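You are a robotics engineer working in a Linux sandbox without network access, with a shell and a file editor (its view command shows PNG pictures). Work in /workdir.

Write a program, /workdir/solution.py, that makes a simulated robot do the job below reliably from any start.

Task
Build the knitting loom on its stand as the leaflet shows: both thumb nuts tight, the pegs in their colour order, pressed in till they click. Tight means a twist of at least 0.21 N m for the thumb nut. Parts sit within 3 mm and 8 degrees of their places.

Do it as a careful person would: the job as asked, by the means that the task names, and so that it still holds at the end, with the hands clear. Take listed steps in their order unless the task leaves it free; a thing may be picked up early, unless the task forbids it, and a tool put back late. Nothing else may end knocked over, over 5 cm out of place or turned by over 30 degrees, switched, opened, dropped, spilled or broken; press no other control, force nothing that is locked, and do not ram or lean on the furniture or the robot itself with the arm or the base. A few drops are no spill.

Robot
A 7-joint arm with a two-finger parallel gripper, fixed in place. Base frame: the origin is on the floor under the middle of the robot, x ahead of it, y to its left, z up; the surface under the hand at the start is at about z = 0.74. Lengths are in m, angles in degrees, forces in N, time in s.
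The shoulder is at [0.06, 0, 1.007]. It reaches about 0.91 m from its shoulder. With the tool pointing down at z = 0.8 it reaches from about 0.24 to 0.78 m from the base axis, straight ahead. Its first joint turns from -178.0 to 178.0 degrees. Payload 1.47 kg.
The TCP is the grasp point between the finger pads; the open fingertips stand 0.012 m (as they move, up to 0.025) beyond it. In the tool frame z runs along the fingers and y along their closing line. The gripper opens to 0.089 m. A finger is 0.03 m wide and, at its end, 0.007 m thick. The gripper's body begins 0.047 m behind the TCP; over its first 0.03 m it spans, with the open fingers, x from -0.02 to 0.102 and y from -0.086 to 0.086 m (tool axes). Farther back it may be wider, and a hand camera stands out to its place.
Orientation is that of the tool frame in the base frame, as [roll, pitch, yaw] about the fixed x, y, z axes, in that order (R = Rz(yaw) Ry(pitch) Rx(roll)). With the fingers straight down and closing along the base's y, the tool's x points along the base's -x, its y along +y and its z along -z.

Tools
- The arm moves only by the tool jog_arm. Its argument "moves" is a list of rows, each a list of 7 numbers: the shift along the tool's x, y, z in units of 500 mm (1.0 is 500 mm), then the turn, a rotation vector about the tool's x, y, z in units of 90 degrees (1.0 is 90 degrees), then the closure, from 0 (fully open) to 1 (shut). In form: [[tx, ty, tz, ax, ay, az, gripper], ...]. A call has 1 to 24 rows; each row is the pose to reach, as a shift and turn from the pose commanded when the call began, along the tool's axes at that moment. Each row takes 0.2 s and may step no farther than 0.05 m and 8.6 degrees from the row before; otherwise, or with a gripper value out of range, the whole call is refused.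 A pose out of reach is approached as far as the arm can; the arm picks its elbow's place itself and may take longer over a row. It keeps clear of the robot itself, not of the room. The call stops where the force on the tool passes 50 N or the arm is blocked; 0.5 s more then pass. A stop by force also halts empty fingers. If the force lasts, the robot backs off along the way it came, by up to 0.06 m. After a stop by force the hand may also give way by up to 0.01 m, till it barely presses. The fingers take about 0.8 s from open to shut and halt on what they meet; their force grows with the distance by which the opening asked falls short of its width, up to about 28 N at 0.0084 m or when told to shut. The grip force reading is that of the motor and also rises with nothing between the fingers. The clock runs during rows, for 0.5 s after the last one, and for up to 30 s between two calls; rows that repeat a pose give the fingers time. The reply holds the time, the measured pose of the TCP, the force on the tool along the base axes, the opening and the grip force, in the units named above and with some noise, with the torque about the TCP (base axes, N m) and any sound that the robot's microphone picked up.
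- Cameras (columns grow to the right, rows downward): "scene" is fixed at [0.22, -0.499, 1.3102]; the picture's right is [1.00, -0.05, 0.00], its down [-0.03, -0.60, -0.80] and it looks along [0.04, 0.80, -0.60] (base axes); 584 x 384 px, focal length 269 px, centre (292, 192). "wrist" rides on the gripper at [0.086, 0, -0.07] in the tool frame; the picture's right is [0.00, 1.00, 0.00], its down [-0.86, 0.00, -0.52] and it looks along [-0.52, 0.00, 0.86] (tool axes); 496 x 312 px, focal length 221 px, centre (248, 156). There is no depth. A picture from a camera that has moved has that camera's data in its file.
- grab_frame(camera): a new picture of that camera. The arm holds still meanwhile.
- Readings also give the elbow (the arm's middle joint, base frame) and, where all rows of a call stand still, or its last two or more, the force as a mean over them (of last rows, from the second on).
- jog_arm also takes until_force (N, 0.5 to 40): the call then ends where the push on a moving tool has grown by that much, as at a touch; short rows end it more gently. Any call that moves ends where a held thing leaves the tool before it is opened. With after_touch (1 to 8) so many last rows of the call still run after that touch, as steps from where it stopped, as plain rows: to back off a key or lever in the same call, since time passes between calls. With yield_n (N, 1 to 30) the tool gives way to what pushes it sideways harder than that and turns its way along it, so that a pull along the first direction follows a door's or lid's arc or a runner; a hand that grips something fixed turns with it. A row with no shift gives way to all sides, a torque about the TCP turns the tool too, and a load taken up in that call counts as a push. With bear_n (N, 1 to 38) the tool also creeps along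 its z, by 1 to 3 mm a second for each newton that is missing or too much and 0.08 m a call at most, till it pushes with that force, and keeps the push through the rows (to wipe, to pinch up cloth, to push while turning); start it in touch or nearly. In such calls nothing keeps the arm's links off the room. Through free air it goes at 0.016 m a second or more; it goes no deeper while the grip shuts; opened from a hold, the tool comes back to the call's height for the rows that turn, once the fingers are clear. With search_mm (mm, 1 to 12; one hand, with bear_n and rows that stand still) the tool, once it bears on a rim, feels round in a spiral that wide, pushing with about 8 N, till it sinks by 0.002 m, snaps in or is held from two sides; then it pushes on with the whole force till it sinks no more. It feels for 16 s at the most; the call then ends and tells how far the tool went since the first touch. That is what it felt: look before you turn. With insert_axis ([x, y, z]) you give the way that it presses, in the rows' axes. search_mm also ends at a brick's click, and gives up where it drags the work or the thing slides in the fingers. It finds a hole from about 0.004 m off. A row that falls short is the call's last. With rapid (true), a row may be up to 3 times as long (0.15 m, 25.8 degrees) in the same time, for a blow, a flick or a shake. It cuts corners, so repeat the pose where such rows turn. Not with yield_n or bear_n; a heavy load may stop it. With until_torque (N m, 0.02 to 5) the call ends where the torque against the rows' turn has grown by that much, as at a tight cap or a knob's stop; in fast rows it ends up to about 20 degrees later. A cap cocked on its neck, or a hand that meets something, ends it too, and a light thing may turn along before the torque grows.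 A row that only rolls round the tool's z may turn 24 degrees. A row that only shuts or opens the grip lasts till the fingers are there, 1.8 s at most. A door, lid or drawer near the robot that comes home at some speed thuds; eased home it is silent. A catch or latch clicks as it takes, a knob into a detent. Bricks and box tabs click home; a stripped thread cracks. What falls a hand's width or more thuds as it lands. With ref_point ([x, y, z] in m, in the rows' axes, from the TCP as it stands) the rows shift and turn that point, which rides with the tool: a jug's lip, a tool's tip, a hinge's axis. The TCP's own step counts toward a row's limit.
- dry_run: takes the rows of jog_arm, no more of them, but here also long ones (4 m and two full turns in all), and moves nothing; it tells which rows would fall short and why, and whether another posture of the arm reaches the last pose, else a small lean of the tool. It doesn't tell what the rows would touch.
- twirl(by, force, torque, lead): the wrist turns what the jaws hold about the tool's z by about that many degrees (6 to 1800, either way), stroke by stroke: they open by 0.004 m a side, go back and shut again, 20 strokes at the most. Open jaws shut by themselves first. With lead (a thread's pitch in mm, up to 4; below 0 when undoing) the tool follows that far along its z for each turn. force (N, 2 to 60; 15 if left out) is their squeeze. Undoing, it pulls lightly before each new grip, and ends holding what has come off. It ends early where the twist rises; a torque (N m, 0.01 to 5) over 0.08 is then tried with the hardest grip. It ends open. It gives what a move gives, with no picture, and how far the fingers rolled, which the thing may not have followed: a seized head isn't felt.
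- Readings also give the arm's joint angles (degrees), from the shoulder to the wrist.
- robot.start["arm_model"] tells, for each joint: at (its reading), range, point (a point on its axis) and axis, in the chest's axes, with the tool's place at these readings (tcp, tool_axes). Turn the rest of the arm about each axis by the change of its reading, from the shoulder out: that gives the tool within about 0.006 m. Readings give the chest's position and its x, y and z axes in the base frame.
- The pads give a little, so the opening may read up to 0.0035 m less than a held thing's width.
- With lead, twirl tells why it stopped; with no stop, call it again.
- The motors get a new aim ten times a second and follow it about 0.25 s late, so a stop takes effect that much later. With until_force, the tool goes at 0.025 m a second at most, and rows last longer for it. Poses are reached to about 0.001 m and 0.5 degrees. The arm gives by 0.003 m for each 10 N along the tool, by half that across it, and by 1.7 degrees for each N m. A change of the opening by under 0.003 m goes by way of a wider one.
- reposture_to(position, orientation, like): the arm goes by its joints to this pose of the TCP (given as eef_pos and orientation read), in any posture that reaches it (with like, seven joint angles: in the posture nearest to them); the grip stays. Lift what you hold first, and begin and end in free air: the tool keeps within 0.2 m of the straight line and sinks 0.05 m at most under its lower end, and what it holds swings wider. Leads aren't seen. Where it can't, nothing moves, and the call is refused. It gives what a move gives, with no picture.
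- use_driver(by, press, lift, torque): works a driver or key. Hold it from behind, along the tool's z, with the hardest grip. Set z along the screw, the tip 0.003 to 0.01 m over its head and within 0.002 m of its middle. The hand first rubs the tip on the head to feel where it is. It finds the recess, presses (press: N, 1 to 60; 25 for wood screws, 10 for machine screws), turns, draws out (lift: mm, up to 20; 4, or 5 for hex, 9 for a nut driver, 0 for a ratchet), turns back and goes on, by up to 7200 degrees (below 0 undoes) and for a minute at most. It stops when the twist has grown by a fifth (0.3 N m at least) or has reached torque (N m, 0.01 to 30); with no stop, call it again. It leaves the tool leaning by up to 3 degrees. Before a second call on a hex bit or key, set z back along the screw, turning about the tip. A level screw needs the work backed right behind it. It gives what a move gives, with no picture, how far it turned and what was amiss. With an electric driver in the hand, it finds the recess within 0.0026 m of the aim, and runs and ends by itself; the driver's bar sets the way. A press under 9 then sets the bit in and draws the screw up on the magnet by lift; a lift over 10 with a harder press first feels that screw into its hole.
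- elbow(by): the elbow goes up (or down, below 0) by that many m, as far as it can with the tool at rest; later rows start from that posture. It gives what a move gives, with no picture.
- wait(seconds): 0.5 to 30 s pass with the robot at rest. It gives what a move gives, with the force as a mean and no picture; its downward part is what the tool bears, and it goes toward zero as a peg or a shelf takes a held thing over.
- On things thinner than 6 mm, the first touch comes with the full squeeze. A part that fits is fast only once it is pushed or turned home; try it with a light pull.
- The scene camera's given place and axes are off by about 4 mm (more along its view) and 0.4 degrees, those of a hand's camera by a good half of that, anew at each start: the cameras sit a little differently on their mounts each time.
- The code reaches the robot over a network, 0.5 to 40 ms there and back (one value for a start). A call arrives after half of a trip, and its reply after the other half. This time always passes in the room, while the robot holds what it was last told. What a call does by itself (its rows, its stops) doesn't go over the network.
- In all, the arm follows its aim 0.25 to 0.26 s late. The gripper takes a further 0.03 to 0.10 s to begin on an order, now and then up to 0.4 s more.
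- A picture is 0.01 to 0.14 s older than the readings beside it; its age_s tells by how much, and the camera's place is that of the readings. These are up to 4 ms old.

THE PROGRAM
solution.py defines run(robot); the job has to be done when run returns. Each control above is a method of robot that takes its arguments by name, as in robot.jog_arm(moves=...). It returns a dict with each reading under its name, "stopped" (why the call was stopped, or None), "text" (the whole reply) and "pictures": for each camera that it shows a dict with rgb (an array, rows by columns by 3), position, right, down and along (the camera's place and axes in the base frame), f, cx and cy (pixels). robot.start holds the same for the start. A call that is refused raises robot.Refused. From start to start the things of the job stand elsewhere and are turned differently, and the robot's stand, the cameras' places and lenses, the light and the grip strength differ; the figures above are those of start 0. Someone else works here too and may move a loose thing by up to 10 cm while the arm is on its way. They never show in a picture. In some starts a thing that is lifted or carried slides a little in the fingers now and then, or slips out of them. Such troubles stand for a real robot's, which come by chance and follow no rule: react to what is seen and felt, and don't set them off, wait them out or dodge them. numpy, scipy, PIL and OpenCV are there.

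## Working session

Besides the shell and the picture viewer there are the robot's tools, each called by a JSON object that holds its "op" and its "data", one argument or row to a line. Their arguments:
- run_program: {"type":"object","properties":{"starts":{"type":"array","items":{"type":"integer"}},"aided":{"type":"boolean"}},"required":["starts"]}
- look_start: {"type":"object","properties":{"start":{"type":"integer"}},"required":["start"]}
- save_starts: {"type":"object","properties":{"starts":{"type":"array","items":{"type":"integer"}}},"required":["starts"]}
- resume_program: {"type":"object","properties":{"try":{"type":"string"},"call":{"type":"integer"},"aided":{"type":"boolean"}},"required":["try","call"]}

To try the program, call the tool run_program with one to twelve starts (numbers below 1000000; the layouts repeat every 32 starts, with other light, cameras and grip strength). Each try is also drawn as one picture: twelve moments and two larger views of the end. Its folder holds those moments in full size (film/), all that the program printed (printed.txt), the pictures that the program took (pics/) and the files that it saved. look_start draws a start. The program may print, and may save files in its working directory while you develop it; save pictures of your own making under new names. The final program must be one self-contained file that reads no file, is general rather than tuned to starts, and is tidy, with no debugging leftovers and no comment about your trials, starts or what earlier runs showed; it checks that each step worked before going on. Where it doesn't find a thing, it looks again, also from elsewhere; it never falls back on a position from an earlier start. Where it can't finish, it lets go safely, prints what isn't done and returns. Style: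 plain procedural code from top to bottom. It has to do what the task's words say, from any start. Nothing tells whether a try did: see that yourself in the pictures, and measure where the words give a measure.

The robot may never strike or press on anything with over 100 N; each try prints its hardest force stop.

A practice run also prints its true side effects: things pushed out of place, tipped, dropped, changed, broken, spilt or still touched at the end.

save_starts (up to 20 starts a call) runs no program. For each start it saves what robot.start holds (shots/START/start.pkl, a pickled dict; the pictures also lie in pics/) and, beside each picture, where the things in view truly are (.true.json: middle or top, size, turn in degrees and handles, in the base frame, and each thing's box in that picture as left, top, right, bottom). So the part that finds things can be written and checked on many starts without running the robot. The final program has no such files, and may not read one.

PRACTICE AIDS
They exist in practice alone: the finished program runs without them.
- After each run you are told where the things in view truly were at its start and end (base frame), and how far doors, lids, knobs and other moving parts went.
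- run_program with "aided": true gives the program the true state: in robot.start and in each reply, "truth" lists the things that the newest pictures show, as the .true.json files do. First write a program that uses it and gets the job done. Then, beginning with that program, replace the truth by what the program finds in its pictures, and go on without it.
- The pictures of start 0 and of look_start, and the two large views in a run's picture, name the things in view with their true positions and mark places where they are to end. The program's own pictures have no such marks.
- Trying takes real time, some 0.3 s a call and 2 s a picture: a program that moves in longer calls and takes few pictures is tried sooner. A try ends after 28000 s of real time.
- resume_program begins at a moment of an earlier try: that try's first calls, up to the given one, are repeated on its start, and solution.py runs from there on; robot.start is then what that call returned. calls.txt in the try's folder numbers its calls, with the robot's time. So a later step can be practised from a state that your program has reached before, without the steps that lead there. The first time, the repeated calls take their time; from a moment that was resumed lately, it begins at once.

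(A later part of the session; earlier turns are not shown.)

```bash
cd /workdir && cat src/f_find.py
```

```text
# ---------------------------------------------------------------- finding the parts

def chroma(rgb):
    """Log red over green, and log green over blue."""
    return -np.diff(np.log(rgb + 6))


def balance_white(views):
    """Takes the camera's colour cast from the mat, which is too dark to be overexposed."""
    mat = placed(ROOM["board"], grid(np.arange(-0.29, 0.15, 0.01), np.arange(-0.12, -0.04, 0.01), [MAT_TOP]))
    seen = [sample(view["rgb"], project(view, mat[shows(view, mat)])) for view in views]
    red, yellow = np.median(chroma(np.vstack(seen)), 0) - MAT_CHROMA
    ROOM["gains"] = np.exp([-red, 0, yellow]).astype(np.float32)


def ramp(value, low, high):
    return np.clip((value - low) / (high - low), 0, 1).astype(np.float32)


def true_colours(rgb):
    """A picture without its cast. An overexposed channel is raised to what it would be on white, wood or yellow."""
    r, g, b = np.moveaxis(rgb * ROOM["gains"], -1, 0)
    over_r, over_g, over_b = np.moveaxis(ramp(rgb, 238, 250), -1, 0)
    g = g + over_g * np.maximum(b - g, 0)
    warmth = np.clip((g + 6) / (b + 6), 1, 1.5) ** (0.55 * (1 - over_b))
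    g = g + over_g * np.maximum(r / warmth - g, 0)
    return np.dstack([r + over_r * np.maximum(g * warmth - r, 0), g, b + over_b * np.maximum(g - b, 0)])


def prepared(view):
    """The view from its true place, with a soft mask for each of the kit's colours."""
    rgb = cv2.GaussianBlur(true_colours(view["rgb"]), None, 0.5)
    red, yellow = np.moveaxis(chroma(rgb), -1, 0)
    gold = ramp(yellow - 1.2 * np.abs(red), 0.17, 0.31)
    ruddy = ramp(red - 0.75 * yellow, -0.01, 0.05)
    cores = {"pink": ramp(red - 1.5 * yellow, 0.09, 0.25), "yellow": gold,
             "teal": ramp(0.7 * np.clip(yellow, 0, 0.2) - red, 0.06, 0.17),
             "wood": ramp(yellow, 0.14, 0.24) * (1 - ruddy) * (1 - gold),
             "brown": ramp(red, 0.12, 0.20) * ramp(yellow, 0.03, 0.10) * ruddy}
    r, g, b = np.moveaxis(rgb, -1, 0)
    masks, clipped = {}, ramp(view["rgb"].max(2), 238, 250)
    for name, strength in (("pink", r - g), ("teal", g - r), ("yellow", r - b), ("wood", r - b), ("brown", r - g)):
        # An edge lies where the colour has half its strength, whatever the brightness behind it.
        edge = ramp(strength / np.maximum(cv2.dilate(strength, np.ones((5, 5))), 4), 0.25, 0.7)
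        others = np.minimum(sum(core for other, core in cores.items() if other != name), 1)
        mask = np.minimum(edge, np.maximum(cores[name], cv2.dilate(cores[name], np.ones((3, 3))) * (1 - others)))
        highlights = clipped * (1 - others) * cv2.morphologyEx(mask, cv2.MORPH_CLOSE, np.ones((7, 7)))
        masks[name] = np.maximum(mask, highlights)
    pixels = np.dstack(np.meshgrid(*map(np.arange, red.shape[::-1])))
    glare = cv2.dilate(ramp(view["rgb"][..., :2].min(2), 238, 250), np.ones((3, 3)))
    return dict(remounted(view, ROOM["mount"]), masks=masks, glare=glare, steep=rays(view, pixels)[..., 2] < -0.47)


def rounded(x, y, corner, heights):
    """Points around a rounded rectangle at some heights."""
    angles = np.radians(np.arange(7.5, 360, 15))
    around = np.stack([np.cos(angles), np.sin(angles)], 1)
    outline = corner * around + np.sign(around) * [x - corner, y - corner]
    return np.array([[*point, z] for z in heights for point in outline])


@functools.lru_cache
def convex_pieces(kind):
    """A thing's shape as sets of points with convex hulls."""
    if kind in SPACE:
        return [rounded(SPACE[kind], SPACE[kind], SPACE[kind], [-0.015, 0.025])]
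    if kind == "stand":
        return [rounded(0.13, 0.075, 0.035, [-0.002, -0.010])]
    if kind == "page":
        return [grid([-0.21, 0.21], [0, 0.12], [0])]
    if kind == "panel":
        return [rounded(0.13, 0.075, 0.035, [0]) * PANEL_SCALE]
    if kind == "board":
        return ([rounded(0.06, 0.012, 0, [MAT_TOP, RACK_TOP]) + [0.23, v, 0] for v in RACK_ROWS]
                + [rounded(0.003, 0.003, 0.003, [MAT_TOP, RACK_TOP]) + [side * 0.105, -0.095, 0] for side in (-1, 1)])
    if kind == "ring":
        edges = np.stack([rounded(r, r, r, [z]) for r in (0.041, 0.069) for z in (0, RING_HEIGHT)], 1)
        return ([np.vstack([edges[k - 1], edges[k]]) for k in range(24)]
                + [rounded(0.03, 0.014, 0.014, [0, RING_HEIGHT]) + [side * 0.09, 0, 0] for side in (-1, 1)])
    return [np.vstack([rounded(r, r, r, [z]) for z, r in piece]) for piece in PROFILE[kind]]


def silhouette(view, thing, corner=(0, 0), size=None, fine=1):
    """The share of each pixel of a window that a thing covers."""
    size = size or view["open"].shape[::-1]
    image = np.zeros((size[1] * fine, size[0] * fine), np.uint8)
    for piece in convex_pieces(thing["kind"]):
        pixels = ((project(view, placed(thing, piece)) - corner + 0.5) * fine - 0.5) * 16
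        if np.abs(pixels).max() < 1e5:
            cv2.fillConvexPoly(image, cv2.convexHull(np.round(pixels).astype(np.int32)), 255, shift=4)
    return cv2.resize(image, size, interpolation=cv2.INTER_AREA).astype(np.float32) / 255


def evidence(view, colour, known, corner=(0, 0), size=None):
    """A colour's mask in a window, and how much each pixel counts: little where something else may be in front."""
    size = size or view["open"].shape[::-1]
    window = np.s_[corner[1]:corner[1] + size[1], corner[0]:corner[0] + size[0]]
    masks = {name: mask[window] for name, mask in view["masks"].items()}
    other = np.minimum(sum(mask for name, mask in masks.items() if name not in (colour, "brown")), 1)
    mask, weight = masks[colour], view["open"][window] * (1 - 0.8 * other)
    if colour == "brown":
        weight = view["open"][window] * (1 - cv2.dilate(other, np.ones((3, 3))))
    if colour == "yellow":  # In the shade, yellow takes on the colour of wood.
        mask, weight = np.minimum(mask + masks["wood"], 1), weight * (1 - 0.85 * view["glare"][window])
    for thing in known:
        if colour in (thing["colour"], "brown"):
            weight = weight * (1 - cv2.dilate(silhouette(view, thing, corner, size), np.ones((5, 5))))
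        elif (colour, thing["colour"]) == ("yellow", "wood"):
            weight = weight * (1 - cv2.dilate(silhouette(view, thing, corner, size), np.ones((5, 5))) * masks["wood"])
    return mask, weight


def windows(thing, views, known, most=6):
    """For the views that show a thing best: the view, a window around it, and the evidence in there."""
    found = []
    for view in views:
        pixels = project(view, placed(thing, np.vstack(convex_pieces(thing["kind"]))))
        low = np.maximum(pixels.min(0) - 12, 0).astype(int).tolist()
        size = tuple((np.minimum(pixels.max(0) + 13, view["open"].shape[::-1]).astype(int) - low).tolist())
        if min(size) > 20 and np.linalg.norm(view["position"] - thing["p"]) < 0.45:
            worth = sample(view["open"], project(view, middle(thing) + 0.6 * (placed(thing, convex_pieces(thing["kind"])[0]) - middle(thing)))).mean()
            found.append((worth / np.linalg.norm(view["position"] - thing["p"]), view, low, size))
    found.sort(key=lambda entry: -entry[0])
    return [(view, low, size, *evidence(view, thing["colour"], known, low, size)) for _, view, low, size in found[:most]]


def pivoted(thing, change):
    """A pose nudged about the thing's middle."""
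    moved = nudged(thing, change)
    return dict(moved, p=moved["p"] + middle(thing) + change[:3] - middle(moved))


def gap_below(part, bodies):
    """How far a part hangs over what would carry it."""
    points = placed(part, np.vstack(convex_pieces(part["kind"])))
    return min(distance(body, points).min() for body in bodies)


def fit_outline(thing, seen, freedom, blurs=(2.5, 2.5, 1.2, 1.2, 0.7, 0.7), floors=()):
    """Moves a thing so that its outline meets its colour's mask, and so that it touches the floors.

    freedom holds the likely shifts (m) and turns (radians) along the base axes."""
    steps = np.array([0.0005] * 3 + [0.0005 / LENGTH.get(thing["kind"], 0.2) * 2] * 3)
    change = np.zeros(6)
    for blur in blurs:
        poses = [pivoted(thing, change + step) for step in np.vstack([np.zeros(6), np.diag(steps)])]
        normal, pull = np.diag(1.0 / np.square(freedom)), -change / np.square(freedom)
        for view, corner, size, mask, weight in seen:
            drawn = [silhouette(view, pose, corner, size, 4) for pose in poses]
            counted = weight * cv2.dilate(drawn[0], np.ones((int(3 * blur) * 2 + 1,) * 2))
            misfits = np.array([cv2.GaussianBlur((mask - image) * counted, None, blur).ravel() for image in drawn])
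            slopes = (misfits[0] - misfits[1:]) / steps[:, None]
            normal, pull = normal + 4 * slopes @ slopes.T, pull + 4 * slopes @ misfits[0]
        if floors:
            gaps = np.array([gap_below(pose, floors) for pose in poses]) / 0.00015
            slopes = (gaps[0] - gaps[1:]) / steps
            normal, pull = normal + np.outer(slopes, slopes), pull + slopes * gaps[0]
        change = change + np.clip(np.linalg.solve(normal, pull), -10 * steps, 10 * steps)
    return pivoted(thing, change)


def agreement(thing, seen):
    """How well a thing's outline and the masks agree, from 0 to 1, and in how many views' worth it shows."""
    both = either = shown = 0.0
    for view, corner, size, mask, weight in seen:
        drawn = silhouette(view, thing, corner, size, 2)
        counted = weight * cv2.dilate(drawn, np.ones((9, 9)))
        both += (np.minimum(drawn, mask) * counted).sum()
        either += (np.maximum(drawn, mask) * counted).sum()
        pixels = project(view, placed(thing, np.vstack(convex_pieces(thing["kind"])))).astype(np.float32)
        shown += (drawn * weight).sum() / cv2.contourArea(cv2.convexHull(pixels))
    return both / max(either, 1), shown


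def guess_pose(kind, colour, seed, seen):
    """The pose near a point that best covers the colour's masks, by trial."""
    rng = np.random.default_rng(0)
    length, radius = LENGTH[kind], max(r for piece in PROFILE[kind] for _, r in piece)
    heights, radii = np.vstack(PROFILE[kind]).T
    along = np.linspace(0.001, length - 0.001, 24)
    inside = np.interp(along, heights, radii)[:, None] * 0.8 * turn(UP, 137.5 * np.arange(24))[:, 0]
    inside[:, 2] = along - length / 2
    axes = rng.normal(size=(1500, 3)) * np.repeat([[1, 1, 1], [1, 1, 0.05], [0, 0, 1]], 500, 0)
    centres = seed + rng.normal(size=(1500, 3)) * 0.006
    for scatter in (1, 0.6, 0.3, 0):
        points = centres[:, None] + inside @ axes_along(axes).transpose(0, 2, 1)
        score = 0
        for view, corner, _, mask, weight in seen:
            slant = np.radians(angle(axes, seed - view["position"]))
            area = 1.6 * radius * length * np.sin(slant) + 3 * radius ** 2 * np.abs(np.cos(slant))
            score = score + area * sample((mask - 0.5) * weight, project(view, points) - corner).mean(1)
        best = np.repeat(np.argsort(-score)[:30], 20)
        centres = centres[best] + rng.normal(size=(600, 3)) * 0.003 * scatter
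        axes = unit(unit(axes[best]) + rng.normal(size=(600, 3)) * 0.2 * scatter)
    return [{"kind": kind, "colour": colour, "built": False, "p": centres[0] - axis * length / 2, "R": axes_along(axis)}
            for axis in (axes[0], -axes[0])[:1 if kind == "sleeve" else 2]]


def supports():
    """What a loose part may rest on."""
    return furniture() + [body for part in PARTS if part["kind"] == "ring" for body in part_solids(part)]


def floor_under(points):
    """The height of the table, the mat or the stand under each point."""
    heights = np.full(len(points), ROOM["board"]["p"][2])
    for body in furniture():
        if body["floor"]:
            over = distance(body, points * [1, 1, 0] + body["p"][2] * UP) < 0
            heights[over] = np.maximum(heights[over], body["p"][2] + body["half"][2])
    return heights


def standing(part, spot):
    """The poses in which a part may stand on a spot: upright, and a nut also upside down."""
    poses = [dict(part, p=spot, R=np.eye(3))]
    return poses + [dict(part, p=spot + LENGTH["nut"] * UP, R=axes_along(-UP))] * (part["kind"] == "nut")


def in_holes(peg):
    """The poses of a peg in the holes of the racks and the ring."""
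    holders = [(ROOM["board"], RACK_HOLES)] + [(part, PEG_HOLES) for part in PARTS if part["kind"] == "ring"]
    return [dict(peg, p=p, R=holder["R"], entry=PIN_DEPTH)
            for holder, holes in holders for p in placed(holder, holes - PIN_DEPTH * UP)]


def settled(part, seen):
    """A part that stands on an end or in a hole, for all the pictures tell, is set so. Gives it and its merit."""
    if part["kind"] == "sleeve" and part["R"][2, 2] < 0:
        part = dict(part, p=placed(part, [0, 0, LENGTH["sleeve"]]), R=axes_along(-part["R"][:, 2]))
    options = [(part, agreement(part, seen)[0])]
    if abs(part["R"][2, 2]) > 0.75:
        for pose in standing(part, np.r_[middle(part)[:2], floor_under(middle(part)[None])[0]]):
            pose = fit_outline(pose, seen, [0.005, 0.005] + [1e-6] * 4, (2.0, 1.0, 0.7, 0.7))
            options.append((pose, agreement(pose, seen)[0] + 0.03))
    if part["kind"] == "peg":
        options += [(pose, agreement(pose, seen)[0] + 0.08) for pose in in_holes(part)
                    if np.linalg.norm(middle(pose) - middle(part)) < 0.02]
    DEBUG.append((part["kind"], [round(o[1], 3) for o in options])) #dev
    part, merit = max(options, key=lambda option: option[1])
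    rival = max((other for pose, other in options if pose["R"][2, 2] * part["R"][2, 2] < -0.5), default=0)
    return dict(part, unsure=part["kind"] == "nut" and rival > merit - 0.04), merit


def likely_points(views, layers):
    """The points over the table where most of the views show a colour."""
    board, step = ROOM["board"], 0.003
    corner, size, heights = [-0.52, -0.21], (335, 190), np.arange(0.006, 0.11, 0.007)
    total = np.zeros((len(heights), size[1], size[0], 2), np.float32)
    for view, layer in zip(views, layers):
        for k, height in enumerate(heights):
            total[k] += flatten(view, layer, board, [*corner, height], step, size)
    k, i, j = np.nonzero(total[..., 0] > 0.3 * (total[..., 1] + 0.7))
    points = placed(board, np.stack([corner[0] + step * j, corner[1] + step * i, heights[k]], 1))
    x, _, ahead = within(ROOM["page"], points).T
    low = np.min([distance(body, points) for body in supports()], 0) < 0.045
    return points[low & ((ahead > 0.004) | (np.abs(x) > 0.21))]


def colour_layers(views, colour):
    """For each view, what speaks for a colour that no known thing explains, and what the view can tell at all."""
    layers = []
    for view in views:
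        weight = evidence(view, colour, fixtures() + PARTS)[1]
        printed = silhouette(view, dict(ROOM["page"], kind="page"))
        layer = np.dstack([view["masks"][colour] * weight * (1 - 0.6 * printed), view["open"] * np.maximum(weight, 0.5)])
        layers.append(cv2.GaussianBlur(layer, None, 2) * view["steep"][..., None])
    return layers


def missing(colour):
    """The kinds of part of a colour of which fewer are known than the kit has."""
    kit = {"wood": {"sleeve": 2}, "yellow": {"peg": 4, "nut": 2}}.get(colour, {"peg": 4})
    return [kind for kind, count in kit.items() if sum(p["kind"] == kind and p["colour"] == colour for p in PARTS) < count]


def fixtures():
    return [dict(ROOM["board"], kind="board", colour="wood")]


def part_near(seed, colour, views):
    """The missing part that best explains a colour near a point, its merit, and in how many views' worth it shows."""
    space = {"kind": "space", "colour": colour, "p": seed - 0.007 * UP, "R": np.eye(3)}
    seen = windows(space, views, fixtures() + PARTS)
    floors = [body for body in supports() if distance(body, seed[None])[0] < 0.06]
    if not seen or not floors:
        return None, 0, 0
    fits = [fit_outline(pose, seen, [0.02] * 3 + [1] * 3, (2.5, 2.0, 1.2), floors)
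            for kind in missing(colour) for pose in guess_pose(kind, colour, seed, seen)]
    part = max(fits, key=lambda pose: agreement(pose, seen)[0])
    part, merit = settled(fit_outline(part, seen, [0.02] * 3 + [1] * 3, (1.2, 0.7, 0.7), floors), seen)
    doubled = any(distance(body, middle(part)[None])[0] < 0.003 for other in PARTS for body in part_solids(other))
    return part, 0 if doubled else merit, agreement(part, seen)[1]


def find_parts(views, visited):
    """Adds to PARTS the missing pegs, nuts and sleeves that match the views. Gives the doubtful places.

    At the places that were visited for a close look, a fair match will do."""
    places = []
    for colour in ("pink", "teal", "wood", "yellow"):
        if not missing(colour):
            continue
        layers = colour_layers(views, colour)
        points, doubtful = likely_points(views, layers), []
        for _ in range(12):
            votes = sum(sample(layer, project(view, points)) for view, layer in zip(views, layers))
            share = votes[:, 0] / (votes[:, 1] + 0.7)
            if not missing(colour) or share.max(initial=0) < 0.3:
                break
            seed = points[share.argmax()]
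            points = points[(share > 0.3) & (np.linalg.norm(points - seed, axis=1) > 0.012)]
            part, merit, shown = part_near(seed, colour, views)
            DEBUG.append((colour, part and part["kind"], share.max(), merit, shown, part)) #dev
            if merit > 0.8 and shown > 1.4 and not part["unsure"]:
                PARTS.append(part)
                layers = colour_layers(views, colour)
            elif merit > 0.4:
                doubtful.append((merit, part))
                points = points[np.linalg.norm(points - middle(part), axis=1) > 0.02]
        for _, part in sorted(doubtful, key=lambda entry: -entry[0]):
            merit, shown = agreement(part, windows(part, views, fixtures() + PARTS))
            looked = any(np.linalg.norm(middle(part) - point) < 0.03 for point in visited)
            needed = (0.62 if looked else 0.76 + part["unsure"]) + 0.08 * (colour == "wood")
            if part["kind"] in missing(colour) and merit > needed and shown > 1.1:
                PARTS.append(part)
            elif missing(colour) and not looked:
                places.append((merit, middle(part)))
    return [place for _, place in sorted(places, key=lambda entry: -entry[0])]
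DEBUG=[] #dev


def ring_in_sight(view, ring):
    holes = placed(ring, PEG_HOLES)
    return (sample(view["open"], project(view, holes)) * (np.linalg.norm(holes - view["position"], axis=1) < 0.4)).any()


def fit_holes(ring, views, freedom):
    """The ring's pose from the empty peg holes in the views, and how many of them were seen."""
    start, count = ring, 0
    for tolerance in (0.008, 0.003):
        pairs = [(view, *pair_up(view, find_holes(view, ring, [0, 0, RING_HEIGHT], 0.075), ring, PEG_HOLES, tolerance))
                 for view in views if ring_in_sight(view, ring)]

        def misfit(change):
            holes = [project(view, placed(nudged(start, change), points)) - pixels for view, points, pixels in pairs]
            return np.concatenate([0.2 * change / freedom, *(x.ravel() for x in holes)])

        ring = nudged(start, least_squares(misfit, np.zeros(6), loss="soft_l1", f_scale=0.3, x_scale=freedom).x)
        count = sum(len(points) for _, points, _ in pairs)
    return ring, count


def find_ring(views, height):
    """Adds the ring to PARTS if the views show it with its top near that height: twelve holes and two arms."""
    board = ROOM["board"]
    best, ring = 5.5, None
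    for view in views:
        centre = within(board, on_plane(view, view["centre"], board["p"])) + [0, 0, height]
        seen = on_plane(view, find_holes(view, board, centre, 0.16), placed(board, centre))
        pose, count = match_pattern(seen, PEG_HOLES, np.arange(0, 30, 3), 0.006) if len(seen) > 5 else (None, 0)
        if count > best:
            best, ring = count, dict(pose, kind="ring", colour="wood", built=False)
    if ring is None:
        return
    ring = fit_holes(ring, views, np.array([0.01] * 3 + [0.1] * 3))[0]
    options = [dict(ring, R=ring["R"] @ turn(UP, 30 * k)) for k in range(6)]
    seen = windows(dict(ring, kind="ring space"), views, fixtures())
    PARTS.append(max(options, key=lambda option: agreement(option, seen)[0]))


def fit_stand(views, freedom=0.02):
    """The stand's pose from its outline, how well that matches, and in how many views' worth it shows."""
    stand = dict(ROOM["stand"], kind="stand", colour="brown")
    for blurs in ((5, 5, 2.5), (1.2, 0.7, 0.7)):
        seen = windows(stand, views, PARTS, 4)
        stand = fit_outline(stand, seen, [freedom, freedom, 1e-6, 1e-6, 1e-6, 10 * freedom], blurs)
    return stand, *agreement(stand, seen)


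def read_leaflet(views):
    """Finds the leaflet by its view from above, and reads each hole's colour there. Tells whether it could."""
    page = page_at(0, 0.183, 0, 0)
    shifts = grid(np.arange(-0.15, 0.22, 0.003), np.arange(-0.015, 0.016, 0.005), [0]) @ ROOM["board"]["R"].T
    rims = [placed(page, PANEL_AT + rounded(0.13 + more, 0.075 + more, 0.035 + more, [0]) * PANEL_SCALE)
            for more in (-0.008, 0.008)]
    inner, outer = (sum(sample(view["masks"]["brown"], project(view, rim + shifts[:, None])).mean(1) for view in views)
                    for rim in rims)
    panel = {"kind": "panel", "colour": "brown", "p": placed(page, PANEL_AT) + shifts[(inner - outer).argmax()], "R": page["R"]}
    views = [view for view in views if sample(view["open"], project(view, placed(panel, convex_pieces("panel")[0]))).min() > 0.5]
    if not views:
        return False
    panel = fit_outline(panel, windows(panel, views, []), [0.02, 0.02, 0.002, 1e-6, 1e-6, 0.05])
    spots = placed(panel, PEG_HOLES * [PANEL_SCALE, PANEL_SCALE, 0])
    plan = np.full(12, "yellow")
    for colour in ("pink", "teal"):
        strength = np.mean([sample(cv2.blur(view["masks"][colour], (3, 3)), project(view, spots)) for view in views], 0)
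        order = np.argsort(-strength)
        DEBUG.append(strength[order[3:5]]) #dev
        if strength[order[3]] < 2 * strength[order[4]] + 0.05:
            return False
        plan[order[:4]] = colour
    ROOM.update(plan=plan.tolist(), page={"p": placed(panel, -PANEL_AT), "R": panel["R"], "doubt": 0.003})
    return True
```

```bash
cd /workdir && cat src/g_look.py src/j_run.py src/z_dev.py
```

```text
# ---------------------------------------------------------------- looking around

def find_board(robot):
    """Guesses the board's pose from the stand. If no camera shows it, the hand draws back and turns aside."""
    pictures, facing, axes = robot.start["pictures"], outward(NOW["p"]), NOW["R"]
    ROOM["scene camera"] = np.array(pictures["scene"]["position"])
    for swing in (None, 0, -35, 35):
        if swing is not None:
            p = ARM["points"][0] + turn(UP, swing) @ (0.33 * facing + 0.12 * UP)
            move(robot, p, turn(UP, swing) @ axes, rest=2)
            pictures = {camera: robot.grab_frame(camera=camera)["pictures"][camera] for camera in pictures}
        for camera in ("scene", "wrist"):
            stand = find_stand_roughly(as_view(pictures[camera]))
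            if stand is not None:
                ROOM.update(stand=stand, board={"p": placed(stand, [0, -0.05, -STAND_TOP]), "R": stand["R"]})
                ROOM["page"] = page_at(0.03, 0.183, 0, 0.02)
                return
    raise Trouble("the stand is nowhere to be seen")


def work_area(margin=0.0):
    """Points just over the table where parts may lie."""
    points = grid(np.arange(-0.34 - margin, 0.41 + margin, 0.02), np.arange(-0.17, 0.2 + margin, 0.02), [0.025])
    return placed(ROOM["board"], points[(points[:, 1] < 0.16) | (np.abs(points[:, 0] - 0.03) > 0.23)])


def sweep(robot, shift):
    """Pictures of the whole work area."""
    board, views = ROOM["board"], []
    for target, offset, side in SURVEY:
        try:
            aim_camera(robot, placed(board, [*target, 0.015]), board["R"] @ offset + shift,
                       None if side is None else board["R"] @ turn(UP, side)[:, 0])
        except Trouble:
            continue
        views.append(take_picture(robot))
    cover(robot, views, work_area(), 7)
    return views


def close_look(robot, point):
    """Two near pictures of a point, from its left and its right."""
    views, out = [], outward(point)
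    for side in (-1, 1):
        try:
            aim_camera(robot, point, 0.16 * UP - 0.03 * out + side * 0.07 * np.cross(UP, out))
        except Trouble:
            continue
        views.append(take_picture(robot))
    return views


def all_known():
    return len(PARTS) == 17


def identify(robot, views):
    """Finds the missing parts in the views, with a closer look at what is doubtful."""
    for height in (0.021, 0.045, 0.07, 0.095):
        if not any(part["kind"] == "ring" for part in PARTS):
            find_ring(views, height)
    visited = []
    doubtful = find_parts(views, visited)
    for _ in range(9):
        if all_known() or not doubtful:
            break
        visited.append(doubtful[0])
        views += close_look(robot, doubtful[0])
        doubtful = find_parts(views, visited)
    step = next((step for step in STEPS if vacant(*step)), STEPS[0])
    for place, part in itertools.product(vacant(*step), loose(*step)):  # It may have slid into its place by itself.
        x, y, z = middle(part) - middle(place)
        if np.hypot(x, y) < 0.004 and abs(z) < 0.009:
            part.update(place, fast=False, turned=360000 * max(THREAD_LENGTH - z, 0) / THREAD_PITCH)


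def survey(robot):
    """Calibrates the hand camera, and finds the board, the parts, the stand and the leaflet's colour order."""
    find_board(robot)
    set_opening(robot, 0.0)
    views = sweep(robot, np.zeros(3))
    if not calibrate(views):
        views += sweep(robot, -0.03 * outward(ROOM["board"]["p"]))
        if not calibrate(views):
            raise Trouble("the camera can't be calibrated on the peg racks")
    balance_white(views)
    views = [prepared(view) for view in views]
    for u in (0.14, 0.08, 0.20, None):
        if read_leaflet(views):
            break
        if u is None:
            raise Trouble("the leaflet can't be read")
        aim_camera(robot, placed(ROOM["board"], [u, 0.2, 0.045]), ROOM["board"]["R"] @ [0, -0.14, 0.17])
        views.append(take_picture(robot))
    stand, match, _ = fit_stand(views)
    if match > 0.8:
        ROOM["stand"] = stand
    identify(robot, views)
    search(robot, None)


def forget(part):
    PARTS[:] = [other for other in PARTS if other is not part]


def lose(part, reason):
    """Forgets a part, which is then looked for where it should have been."""
    NOW.update(known=len(PARTS), target=middle(part))
    forget(part)
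    raise Trouble(reason)


def others_than(part):
    return fixtures() + [other for other in PARTS if other is not part]


def review(views):
    """Forgets the loose parts that the views should show but don't."""
    for part in loose():
        telling = [view for view in views if shows(view, middle(part)[None])[0]]
        match, shown = agreement(part, windows(part, telling, others_than(part)))
        if shown > 0.7 and match < (0.5 if part["kind"] == "ring" else 0.25):
            log("gone", desc(part), match, shown) #dev
            forget(part)


def search(robot, near):
    """Looks for what is missing: at a point, around it, and then all over the table."""
    views, area = [], work_area(0.1)
    for stage in range(0 if near is not None else 2, 4):
        if all_known():
            return
        if NOW["opening"] > 0.005:
            set_opening(robot, 0.0)
        if stage == 0:
            views += close_look(robot, near)
        elif stage == 1:
            cover(robot, views, area[np.linalg.norm((area - near)[:, :2], axis=1) < 0.13], 6)
        elif stage == 2:
            views = sweep(robot, 0.02 * UP - 0.02 * outward(ROOM["board"]["p"]))
        else:
            cover(robot, views, area, 10)
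        review(views)
        identify(robot, views)
        log("search", stage, len(views), len(PARTS)) #dev


def move_loom(stand):
    """Takes the stand to be at a new pose, with all that is built on it."""
    old = ROOM["stand"]
    for part in PARTS:
        if part["built"]:
            part.update(p=placed(stand, within(old, part["p"])), R=stand["R"] @ old["R"].T @ part["R"])
    ROOM["stand"] = stand


def track_ring(views, freedom):
    """Corrects the built-in ring's pose, and its pegs', from the empty holes. Tells how many were seen."""
    ring = next(part for part in PARTS if part["kind"] == "ring")
    seen, count = fit_holes(ring, views, np.array([freedom, freedom, 0.0002, 0.001, 0.001, 5 * freedom]))
    log("ring", count, (seen["p"] - ring["p"]) * 1000, bearing(seen["R"][:, 0]) - bearing(ring["R"][:, 0])) #dev
    for part in PARTS:
        if part["built"] and part["kind"] == "peg":
            part["p"] = placed(seen, within(ring, part["p"]))
    ring.update(p=seen["p"], R=seen["R"])
    return count


def locate_loom(robot):
    """Measures where the stand is now, and the ring on it. Gives the pictures."""
    for attempt in range(3):
        stand, views = ROOM["stand"], []
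        for side in (-1, 1):
            aim_camera(robot, placed(stand, [0, 0, 0.02]), stand["R"] @ [0.035 * side, -0.04, 0.24 + 0.03 * attempt],
                       stand["R"][:, 1])
            views.append(take_picture(robot))
        seen, match, shown = fit_stand(views)
        log("stand", (seen["p"] - stand["p"]) * 1000, bearing(seen["R"][:, 0]) - bearing(stand["R"][:, 0]), match, shown) #dev
        if match > 0.88 and shown > 0.4:
            move_loom(seen)
            if not vacant("ring", "wood"):
                track_ring(views, 0.002)
            return views
        scene = as_view(robot.grab_frame(camera="scene")["pictures"]["scene"])
        move_loom(next(filter(None, map(find_stand_roughly, [scene, *views])), seen))
    raise Trouble("the stand can't be made out")


# ---------------------------------------------------------------- the job

def amid_frame(part):
    """What stands around a part by the time it is needed, loose parts aside."""
    count = {"sleeve": 0, "ring": 1}.get(part["kind"], 3)
    frame = [place for step in STEPS[:count] for place in vacant(*step)]
    return obstacles(*loose()) + [body for place in frame for body in part_solids(place)]


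def plan_clearing():
    """A move that must be made before the frame goes up: off the stand, or out of a corner. None if there is none."""
    stand = furniture()[3]
    for part in loose():
        later = amid_frame(part)
        on_stand = distance(stand, middle(part)[None] * [1, 1, 0] + stand["p"][2] * UP)[0] < 0
        if not on_stand and (part.get("free") is part["p"] or can_take(part, later, WIDE_GAP)
                             or can_take(part, later, NARROW_GAP, True)):
            part["free"] = part["p"]
            continue
        move = plan_aside(part, balls([stand["p"]], 0.01)[None]) or plan_freeing(part, obstacles(*loose()) if on_stand else later)
        if move:
            return move


def plan_step(kind, colour):
    parts = loose(kind, colour)
    move = plan(parts, vacant(kind, colour))
    for part in parts:
        move = move or plan_freeing(part, obstacles(*loose()))
    return move


def fasten(robot):
    """Tightens a nut, or presses home a peg, that is on the loom but not yet fast. Tells whether there was one."""
    for part in PARTS:
        if part["built"] and part["kind"] in ("nut", "peg") and not part["fast"]:
            (tighten if part["kind"] == "nut" else press_home)(robot, part)
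            return True
    return False


def inspect(views, kinds):
    """Checks that the views show the built-in parts of some kinds in their places."""
    for part in [part for part in PARTS if part["built"] and part["kind"] in kinds]:
        match, shown = agreement(part, windows(part, views, others_than(part)))
        log("inspect", desc(part), match, shown) #dev
        if match < LEAST_MATCH[part["kind"]] and shown > 0.5:
            lose(part, f"a {part['kind']} isn't in its place on the loom")


def advance(robot, kind, colour):
    """Makes the next move of a step of the leaflet."""
    if not loose(kind, colour):
        search(robot, None)
        if not loose(kind, colour):
            raise GiveUp(f"a {colour} {kind} is nowhere to be found")
    move = plan_clearing() if len(vacant(*STEPS[0])) == 2 else None
    if move is None and (kind != "peg" or len(vacant("peg", COLOURS[0])) == 4):
        inspect(locate_loom(robot), ("sleeve", "ring"))
    move = move or plan_step(kind, colour)
    if move is None:
        ROOM["failed"] = []
        for part in loose(kind, colour):
            forget(part)
            search(robot, middle(part))
        raise Trouble(f"there is no way to grip a {colour} {kind}")
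    logmove(move) #dev
    NOW.update(known=len(PARTS), target=middle(move["part"]))
    if "shift" in move:
        push(robot, move)
    else:
        take(robot, move["part"], move["take"])
        put(robot, move["goal"])


def build(robot):
    """Works through the leaflet. After a mishap it empties the hand, looks for what is lost and goes on."""
    troubles, upset = 0, False
    for _ in range(150):
        dump(robot); limits(troubles) #dev
        try:
            if upset:
                empty_hand(robot)
                if len(PARTS) < NOW["known"]:
                    search(robot, NOW["target"])
                upset = False
            if fasten(robot):
                continue
            step = next((step for step in STEPS if vacant(*step)), None)
            if step is None:
                views = locate_loom(robot) + close_look(robot, placed(ROOM["stand"], [0, 0, 0.11]))
                return inspect(views, ("nut", "peg"))
            advance(robot, *step)
        except Trouble as trouble:
            log("TROUBLE", trouble) #dev
            print("Mishap:", trouble)
            troubles, upset = troubles + 1, True
            if troubles > 25:
                break
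    raise GiveUp("too much went wrong")


def withdraw(robot):
    """Sets down anything still in the hand, and lifts the hand clear."""
    if NOW["held"]:
        set_down(robot)
    move(robot, NOW["aim"] + 0.05 * UP - 0.02 * outward(NOW["aim"]), until_force=8)


def report():
    if "plan" not in ROOM:
        print("Not done: the loom, as a whole.")
        return
    for kind, colour in STEPS:
        built = [part for part in PARTS if part["built"] and (part["kind"], part["colour"]) == (kind, colour)]
        left = len(vacant(kind, colour)) + sum(kind in ("nut", "peg") and not part["fast"] for part in built)
        if left:
            print(f"Not done: {left} x {colour} {kind}.")


def run(robot):
    robot = Rec(robot) #dev
    learn_arm(robot.start)
    NOW.update(held=None, grip=0.0, known=0, target=None)
    ROOM["failed"] = []
    note(robot.start)
    try:
        begin(robot) #dev survey(robot)
        build(robot)
        print("The loom is built.")
    except (Trouble, GiveUp, robot.Refused) as trouble:
        print("Stopped:", trouble)
        report()
    withdraw(robot)




import pickle, time, os
np.set_printoptions(suppress=True,linewidth=200,precision=4,legacy='1.25')
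T0=time.time()
def fmt(a):
    if isinstance(a,np.ndarray): return str(a.round(4 if np.abs(a).max()<1.2 and a.size==3 and np.abs(a).min()>0.74 else 2))
    if isinstance(a,(float,np.floating)): return f'{a:.2f}'
    if isinstance(a,tuple): return '('+' '.join(map(fmt,a))+')'
    return str(a)
def log(*a):
    with open('log.txt','a') as f: print(f"{NOW['reply']['time_s']:.0f}s c{Rec.calls} a{Rec.n-1}",*map(fmt,a),file=f)
def desc(p):
    b=within(ROOM['board'],middle(p)); return f"{p['colour'][0]}{p['kind']}({b[0]:.3f},{b[1]:.3f},{b[2]:.3f} t{angle(p['R'][:,2],UP):.0f} az{bearing(p['R'][:,2]@ROOM['board']['R']):.0f})"
def st(tag,p=None,d=None):
    r=NOW['reply']; extra=[l[:150] for l in r['text'].split('\n') if l.split(':')[0] not in('time_s','eef_pos','orientation','ft_force','moment','gripper_width','grip_force','joint angles','elbow','chest position','chest axes','mean force') and 'joints allow' not in l and 'truth' not in l]
    log(' ',tag,'' if p is None else ((NOW['p']-p)*1000).round(1),'' if d is None else f'd={d*1000:.1f}','F',r['ft_force'],'M',r['moment'],'w',f"{r['gripper_width']*1000:.1f}",*extra)
def logmove(m):
    if 'shift' in m: log('PUSH',desc(m['part']),m['shift']@ROOM['board']['R']*1000,round(angle(m['R'][:,2],-UP)),f'real {time.time()-T0:.0f}')
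    else: h=m['take']['hold']; log('MOVE',desc(m['part']),'lean',h['lean'],'w',round(h['width']*1000),'open',round(m['take']['opening']*1000),'->',desc(m['goal']),'built' if m['goal']['built'] else 'rest',round(m['cost']),f'real {time.time()-T0:.0f}')
def dump(robot):
    pickle.dump((ARM,ROOM,PARTS,{k:v for k,v in NOW.items() if k!='reply'}),open(f's{Rec.calls:04d}.pkl','wb'))
class Rec:
    n=0; calls=0
    def __init__(s,r): s.r=r; s.start=r.start; s.Refused=r.Refused; pickle.dump(r.start,open('start.pkl','wb'))
    def __getattr__(s,k):
        def call(**a):
            Rec.calls+=1; r=getattr(s.r,k)(**a)
            if k=='grab_frame' and a['camera']=='wrist':
                pickle.dump({'c':r['pictures']['wrist'],'truth':r.get('truth'),'now':{k:NOW[k] for k in('p','R','q','opening','held')},'parts':PARTS,'room':ROOM},open(f'a{Rec.n:02d}.pkl','wb')); Rec.n+=1
            return r
        return call
STATE=None; MAXREAL=2400; MAXTROUBLE=3; EXPERIMENT=None
def begin(robot):
    if STATE is None: survey(robot)
    else:
        import base64
        A,R_,P,N=pickle.loads(base64.b64decode(STATE)); ARM.update(A); ROOM.update(R_); PARTS[:]=P; NOW.update(N); note(robot.start,(NOW['aim'],NOW['aim axes'])); Rec.calls=CALL0
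    if EXPERIMENT:
        EXPERIMENT(robot); raise GiveUp('experiment over')
def limits(troubles):
    if time.time()-T0>MAXREAL: raise GiveUp('dev time limit')
    if troubles>MAXTROUBLE: raise GiveUp('dev trouble limit')
```

```bash
cd /workdir && cat src/h_plan.py
```

```text
# ---------------------------------------------------------------- planning

def pad_point(lean, bite):
    """Where a leaning part's axis passes, from the middle of the fingertips, if a pad's corner goes bite beyond it."""
    side, ahead = -np.sign(lean) * np.cos(np.radians(lean)).round(6), abs(np.sin(np.radians(lean)))
    inset = bite / (abs(side) + ahead)
    return np.array([np.sign(side) * (PAD_HALF - inset), 0, -inset])


@functools.lru_cache
def holds(kind, fine=False):
    """Ways to hold a part: its pose in the tool's axes, the grip's width, and a cost."""
    if kind == "ring":
        poses = [(turn([0, 1, 0], 180) @ turn(UP, 90 * side - around), side, around)
                 for around in (90, 75, 105, 60, 120) for side in (-1, 1)]
        return [{"p": np.array([0, -0.055 * side, reach_of_tips(0.031) + 0.002]), "R": R, "width": 0.031,
                 "span": 0.036, "lean": 0, "cost": abs(around - 90)} for R, side, around in poses]
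    along = np.arange(0, LENGTH[kind], 0.0005)
    radii = np.interp(along, *np.vstack(PROFILE[kind]).T)
    span = 2 * radii.max()
    found = [{"p": (reach_of_tips(span) + height) * UP, "R": turn([0, 1, 0], 180), "width": span, "span": span,
              "lean": 0, "cost": 8 * k} for k, height in enumerate(TIPS_AT[kind])]
    heights = np.arange(0.012, LENGTH[kind] - 0.003, 0.002) if fine else GRIP_AT[kind]
    grips = [(lean, pad_point(lean, bite), height) for lean in LEANS for bite in (0.009, 0.0045) for height in heights]
    if kind == "nut":
        grips += [(lean, np.array([x, 0, -0.0035]), 0.0095) for lean in [0, *LEANS] for x in (0, -0.008, 0.008)]
        grips += [(lean, np.array([x, 0, -0.0035]), 0.007) for lean in LEANS if abs(lean) > 90 for x in (-0.011, 0.011)]
    if kind == "peg":
        grips += [(lean, -depth * UP, PEG_HEAD) for lean in (10, -10, 20, -20) for depth in (0.005, 0.02)]
    for lean, point, height in grips:
        R = turn([0, 1, 0], 180 + lean)
        x, _, z = (point + np.outer(along - height, R[:, 2])).T
        inside = np.minimum(PAD_HALF - np.abs(x), -z)
        surely, maybe = (radii[inside > margin].max(initial=0) for margin in (0.0015, -0.0015))
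        if surely > 0.37 * span and maybe - surely < 0.0002:
            contact = 0.0005 * np.sum((inside > 0) & (radii > surely - 0.0002))
            cost = 15 + 0.2 * min(abs(lean), 180 - abs(lean)) + 1500 * max(0.015 - contact, 0)
            found.append({"p": point + reach_of_tips(2 * surely) * UP - height * R[:, 2], "R": R, "width": 2 * surely,
                          "span": span, "lean": lean, "cost": cost})
    for lean, side in itertools.product((45, 60, 90, 120, 135), (-1, 1)):  # by both ends, as the part lies
        R = turn([0, 1, 0], 90 + lean) @ axes_along([0, side, 0.05 * (kind == "peg")])
        point = pad_point(lean, 0.3 * span) + reach_of_tips(LENGTH[kind]) * UP
        found.append({"p": point - LENGTH[kind] / 2 * R[:, 2], "R": R, "width": LENGTH[kind], "span": LENGTH[kind],
                      "lean": 90, "cost": 70})
    return found


def symmetries(part):
    """The sets of axes that leave a part as it is."""
    if part["kind"] == "ring":
        return part["R"] @ turn(UP, [0, 180])
    axes = ROOM["stand"]["R"] if part["R"][2, 2] > 0.99999 else axes_along(part["R"][:, 2])
    axes = axes @ turn(UP, np.arange(0, 360, 15))
    return np.vstack([axes, axes @ turn([1, 0, 0], 180)]) if part["kind"] == "sleeve" else axes


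def failed_at(p, R):
    """Which of some tool poses are much like one that has failed."""
    alike = np.zeros(len(p), bool)
    for place, axes in ROOM.get("failed", []):
        alike |= (np.linalg.norm(p - place, axis=1) < 0.004) & ((R * axes).sum((1, 2)) > 2.96)
    return alike


def stances(part, options, bodies, gap):
    """For each hold, the best pose for the hand to take or leave a part in, with a free way in from above."""
    turns, rise = symmetries(part), part.get("rise", 0.06)
    which = np.repeat(np.arange(len(options)), len(turns))
    R = np.vstack([turns @ hold["R"].T for hold in options])
    centres = np.array([middle(dict(hold, kind=part["kind"])) for hold in options])
    p = middle(part) - np.einsum("nij,nj->ni", R, centres[which])
    way = unit(UP - R[:, :, 1] * R[:, 2:, 1])
    spans, widths = np.array([[hold["span"], hold["width"]] for hold in options]).round(3)[which].T
    wrist = np.linalg.norm(p - 0.25 * R[:, :, 2] - ARM["points"][0], axis=1)
    room = np.where((R[:, 2, 2] < -0.3) & (np.abs(R[:, 2, 1]) < 0.55) & (wrist < WRIST_REACH), 0.008, 0.0)
    room[failed_at(p, R)] = 0
    for openings, lifts in ((spans + gap, (0, 0.01, 0.025, rise)), (widths, (0, 0.015))):
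        for opening, lift in itertools.product(np.unique(openings), lifts):
            k = np.flatnonzero((openings == opening) & (room > 0.15 * gap))
            if len(k):
                shapes = spread(hand(round(opening, 3)), p[k] + lift * way[k], R[k])
                room[k] = np.minimum(room[k], clearance(shapes, bodies, 0.008))
    k = np.flatnonzero(room > 0.15 * gap)
    best = [{"cost": np.inf}] * len(options)
    if len(k) == 0:
        return best
    low, fine = posture(p[k], R[k])
    high, also = solve(p[k] + rise * way[k], R[k], low, 6)
    fine &= also & (np.abs(high - low).max(1) < 45) & (arm_clearance(low, hand(0.02)[-8:], bodies) > 0.008)
    costs = (0.3 * np.maximum(awkwardness(low), awkwardness(high)) + 4000 * (0.008 - room[k])
             + 1.2 * angle(way[k], UP) + 0.03 * np.abs(high - NOW["q"]).max(1))
    for i, j in zip(np.flatnonzero(fine), k[fine]):
        if costs[i] < best[which[j]]["cost"]:
            best[which[j]] = {"cost": costs[i], "p": p[j], "R": R[j], "way": rise * way[j], "q": high[i],
                              "hold": options[which[j]], "opening": spans[j] + gap}
    return best


def leaving(place, options, bodies):
    """The stances for leaving a part at a place.

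    Where the loom is cramped, the fingers open less, and let go of a peg when it is half way in."""
    found = stances(place, options, bodies, LEAVE_GAP)
    wanting = [k for k, stance in enumerate(found) if "hold" not in stance]
    if wanting and place["built"]:
        short = PIN_DEPTH / 2 * (place["kind"] == "peg")
        place = dict(place, p=place["p"] + short * UP, rise=place["rise"] - short)
        for k, stance in zip(wanting, stances(place, [options[k] for k in wanting], bodies, NARROW_GAP)):
            found[k] = dict(stance, cost=stance["cost"] + 60, cramped=True)
    return found


def loom_places(kind, colour):
    """Where the parts of a kind and colour belong. "entry" is how far over its seat a part meets the rod or hole."""
    stand, sleeve = ROOM["stand"], LENGTH["sleeve"]
    if kind == "peg":
        ring = next((part for part in PARTS if part["kind"] == "ring" and part["built"]), loom_places("ring", "wood")[0])
        entry, points = PIN_DEPTH, placed(ring, PEG_HOLES[np.array(ROOM["plan"]) == colour] - PIN_DEPTH * UP)
    else:
        height = {"sleeve": 0, "ring": sleeve, "nut": sleeve + RING_HEIGHT}[kind]
        offsets = [0] if kind == "ring" else [-ROD_OFFSET, ROD_OFFSET]
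        entry, points = ROD_LENGTH - height, placed(stand, [[offset, 0, height] for offset in offsets])
    return [{"kind": kind, "colour": colour, "built": True, "p": p, "R": stand["R"], "entry": entry,
             "rise": 0.055 if kind == "peg" else entry + 0.015, "number": k} for k, p in enumerate(points)]


def vacant(kind, colour):
    return [place for place in loom_places(kind, colour) if not any(
        part["built"] and part["kind"] == kind and np.linalg.norm(part["p"] - place["p"]) < 0.012 for part in PARTS)]


def loose(kind=None, colour=None):
    return [part for part in PARTS if not part["built"] and kind in (None, part["kind"]) and colour in (None, part["colour"])]


def room_around(points, bodies):
    return clearance(balls(points, 0)[:, None], bodies, 0.08)


def rack_places(part):
    """The handiest free holes in the racks, where a peg can be stood up."""
    points = placed(ROOM["board"], RACK_HOLES)
    room = room_around(points, [body for other in PARTS for body in part_solids(other)])
    worth = room - 0.3 * np.abs(np.linalg.norm(points - ARM["points"][0], axis=1) - 0.55)
    return [dict(part, p=points[k] - PIN_DEPTH * UP, R=np.eye(3), entry=PIN_DEPTH)
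            for k in np.argsort(-worth) if room[k] > 0.012][:5] * (part["kind"] == "peg")


def rest_places(part):
    """Poses, standing and lying, for a part on the two roomiest level spots."""
    size = 0.125 if part["kind"] == "ring" else 0.035
    points = placed(ROOM["board"], grid(np.arange(-0.42, 0.43, 0.02), np.arange(-0.11, 0.14, 0.02), [0]))
    points[:, 2] = floor_under(points)
    rims = (points[:, None] + min(size, 0.06) * turn(UP, np.arange(0, 360, 45))[:, 0]).reshape(-1, 3)
    level = np.abs(floor_under(rims) - rims[:, 2]).reshape(-1, 8).max(1) < 0.001
    bodies = [body for body in obstacles(NOW["held"] and part) if body["p"][2] + body["half"][2] > ROOM["board"]["p"][2] + 0.015]
    room = clearance(balls(points + 0.01 * UP, size)[:, None], bodies, 0.06)
    worth = room - 0.2 * np.abs(np.linalg.norm(points - ARM["points"][0], axis=1) - 0.55) - 0.4 * near_edge(points)
    worth[~level | (room < 0)] = -np.inf
    places = []
    for slant in (0, 45):
        spot, out = points[worth.argmax()], outward(points[worth.argmax()])
        if worth.max() == -np.inf:
            break
        worth[np.linalg.norm(points - spot, axis=1) < 0.07] = -np.inf
        if part["kind"] == "ring":
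            places.append(dict(part, p=spot))
            continue
        centre = spot + np.vstack(PROFILE[part["kind"]])[:, 1].max() * UP
        places += standing(part, spot) * (part["kind"] != "peg")
        places += [dict(part, p=centre - axis * LENGTH[part["kind"]] / 2, R=axes_along(axis))
                   for axis in turn(UP, slant + np.arange(0, 360, 90)) @ out]
    return [dict(place, entry=0) for place in places]


def lies_flat(part):
    rim = part["p"] + 0.014 * turn(UP, np.arange(0, 360, 45))[:, 0]
    return part["R"][2, 2] > 0.999 and np.abs(floor_under(rim) - part["p"][2]).max() < 0.002


def place_costs(places, options):
    """What it costs to leave or take a part at each of the places with each of the holds."""
    costs = np.zeros((len(places), len(options)))
    for place, row in zip(places, costs):
        row += [stance["cost"] for stance in leaving(place, options, obstacles())]
        if place["built"]:
            row += [LEAN_COST[place["kind"]] if hold["lean"] else 0 for hold in options]
        elif place["R"][2, 2] < 0.5:
            row += 30
    return costs


def can_take(part, bodies, gap, fine=False):
    return min(stance["cost"] for stance in stances(part, holds(part["kind"], fine), bodies, gap)) < np.inf


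def plan(parts, goals):
    """The first move of the cheapest chain that brings one of the parts to a goal, by way of rests if need be."""
    kind, best = parts[0]["kind"], None
    for tier, gap in enumerate((WIDE_GAP, WIDE_GAP, NARROW_GAP)):
        options = [hold for hold in holds(kind) if hold["lean"] == 0 or tier > 0]
        if tier == 2:
            usable = [stance for part in parts for stance in stances(part, holds(kind, True), obstacles(part), gap)]
            options += [stance["hold"] for stance in sorted(usable, key=lambda s: s["cost"])[:30] if "hold" in stance]
        takes = [stances(part, options, obstacles(part), gap) for part in parts]
        extra = np.array([hold["cost"] for hold in options]) + MOVE_COST
        first = np.array([[stance["cost"] for stance in row] for row in takes]) + extra + 4000 * (WIDE_GAP - gap)
        if first.min() == np.inf or not goals:
            continue
        places, costs = [], np.zeros((0, len(options)))
        for stage, more in enumerate((goals, rack_places(parts[0]), rest_places(parts[0]))[:3 if tier else 1]):
            places, costs = places + more, np.vstack([costs, place_costs(more, options)])
            ahead = np.r_[np.zeros(len(goals)), np.full(len(places) - len(goals), np.inf)]
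            for _ in range(3):
                ahead = np.minimum(ahead, (costs + extra + (costs + ahead[:, None]).min(0)).min(1))
            totals = first[:, None] + costs + ahead[:, None]
            for part, total in zip(parts, totals):
                if kind == "nut" and goals[0]["built"] and not lies_flat(part):
                    total[:len(goals)] = np.inf
            i, j, k = np.unravel_index(totals.argmin(), totals.shape)
            if totals.min() < (best["cost"] if best else np.inf):
                best = {"cost": totals.min(), "part": parts[i], "take": takes[i][k], "goal": places[j]}
            if best and best["cost"] < GOOD_ENOUGH * (1, 1.6, 3)[stage]:
                return best
    return best


def sweep_of(shape, points, R):
    return spread(shape, points, np.tile(R, (len(points), 1, 1)))


def push_path(part, spot, way, length, bodies):
    """How the nearly shut fingers can shove a spot of a part that far along a level way, or None."""
    shape, best = hand(PUSH_OPENING), None
    floor = floor_under(middle(part)[None])[0]
    raised = max(floor + 0.0015, ROOM["board"]["p"][2] + MAT_TOP + 0.001)
    stands = {(lean, level) for lean in (0, 8, -8, 25, 45, -45) for level in (floor + 0.0015, raised)}
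    stands |= {(lean, floor + more) for lean, more in ((0, 0.0077), (12, 0.0052), (25, 0.0033), (45, 0.003), (-45, 0.003))}
    for (lean, level), side in itertools.product(sorted(stands), (0, 180)):
        R = np.stack([way, np.cross(UP, way), UP], 1) @ turn([0, 1, 0], 180 - lean) @ turn(UP, side)
        p = np.r_[spot[:2], level - (shape[:, :3] @ R[2] - shape[:, 3]).min()]
        backs = np.arange(0.10, -0.06, -0.001)
        touching = clearance(sweep_of(shape, p - np.outer(backs, way), R), part_solids(part), 0.002) < 0.0005
        if not touching.any():
            continue
        aside = np.arange(-0.009, 0.01, 0.001)
        starts = p - (backs[touching.argmax()] + 0.003) * way + np.outer(aside, R[:, 1])
        steps = np.vstack([np.outer([0.06, 0.03, 0.01], UP), np.outer(np.linspace(0, length + 0.004, 10), way)])
        path = sweep_of(shape, (starts[:, None] + steps).reshape(-1, 3), R)
        room = np.minimum(clearance(path, bodies, 0.006).reshape(len(starts), -1).min(1),
                          clearance(path[3::len(steps)], part_solids(part), 0.006) + 0.0015)
        k = (room - 0.1 * np.abs(aside)).argmax()
        if room[k] < 0.002 or failed_at(starts[k][None], R[None])[0]:
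            continue
        q, fine = posture(starts[k] + steps[[0, 3, -1]], np.tile(R, (3, 1, 1)))
        cost = abs(lean) + 5000 * (level - floor - room[k]) + 0.3 * awkwardness(q).max() + 600 * length
        if fine.all() and np.ptp(q, axis=0).max() < 60 and (best is None or cost < best["cost"]):
            best = {"cost": cost, "part": part, "p": starts[k], "R": R, "q": q[0], "way": steps[0], "shift": steps[-1],
                    "swept": path[k * len(steps):(k + 1) * len(steps)]}
    return best


def shoved(part, share, shift):
    """Where a part comes to lie if shoved at that share of its length: an end swings round the other one."""
    if share == 0.5:
        return dict(part, p=part["p"] + shift)
    length = LENGTH[part["kind"]]
    axis = unit(part["R"][:, 2] * length * (2 * share - 1) + shift) * np.sign(share - 0.5)
    return dict(part, p=placed(part, [0, 0, share * length]) + shift - share * length * axis, R=axes_along(axis))


def plan_push(part, bodies, later):
    """The best straight push past the bodies toward where a part can be gripped amid the later ones, or None."""
    yaws = np.r_[bearing(ROOM["board"]["R"][:, 0]) + np.arange(0, 360, 45), bearing(part["R"][:, 2]) + np.arange(0, 360, 90)]
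    slim, pushes = part_balls(part) * [1, 1, 1, 0.6], []
    for shares in ([0.5], [0.15, 0.85])[:1 if part["kind"] in ("ring", "nut") else 2]:
        for share, way in itertools.product(shares, turn(UP, yaws)[:, :, 0]):
            spot = part["p"] + 2 * share * (middle(part) - part["p"])
            lengths = np.arange(0, 0.17, 0.01) if share == 0.5 else np.arange(0, 0.04, 0.005)
            poses = [shoved(part, share, length * way) for length in lengths]
            gaps = clearance(spread(slim, *(np.array([pose[key] for pose in poses]) for key in "pR")), bodies)
            free = np.minimum.accumulate(gaps) > min(gaps[0], 0) - 0.001
            free &= within(ROOM["board"], spot + np.outer(lengths, way))[:, 1] > -0.135
            if not free[2] or push_path(part, spot, way, lengths[2], bodies) is None:
                continue
            first = next((k for k in range(1, free.sum()) if can_take(poses[k], later, WIDE_GAP, share != 0.5)), None)
            for done in (1, 0.6, 0.3) if first else ():
                push = push_path(part, spot, way, done * lengths[min(first + 1, free.sum() - 1)], bodies)
                if push:
                    pushes.append(dict(push, cost=push["cost"] + 200 * (1 - done)))
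                    break
        if pushes:
            return min(pushes, key=lambda push: push["cost"])


def plan_aside(part, swept):
    """A move that takes a part to a rest out of the way of some balls, or None."""
    rests = [place for place in rack_places(part) + rest_places(part)
             if clearance(swept, part_solids(place)).min() > 0.012]
    return plan([part], rests)


def plan_freeing(part, later):
    """A push or a move of a neighbour that helps to get at a part, or None."""
    fixed = obstacles(*loose())
    stance = min(stances(part, holds(part["kind"], True), later, NARROW_GAP), key=lambda stance: stance["cost"])
    if "hold" in stance:
        swept = sweep_of(hand(round(stance["opening"], 3)), stance["p"] + np.outer([0, 0.2, 0.5, 1], stance["way"]), stance["R"])
    else:
        push = plan_push(part, obstacles(part), later)
        if push:
            return push
        push = plan_push(part, fixed, later)
        if push is None:
            return None
        lane = sweep_of(part_balls(part), part["p"] + np.outer(np.linspace(0, 1, 13), push["shift"]), part["R"])
        swept = np.concatenate([push["swept"], lane], 1)
    others = [other for other in loose() if other is not part]
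    for gap, k in sorted((clearance(swept, part_solids(other)).min(), k) for k, other in enumerate(others)):
        move = gap < 0.01 and (plan_aside(others[k], swept) or plan_push(others[k], obstacles(others[k]), later))
        if move:
            return move
```

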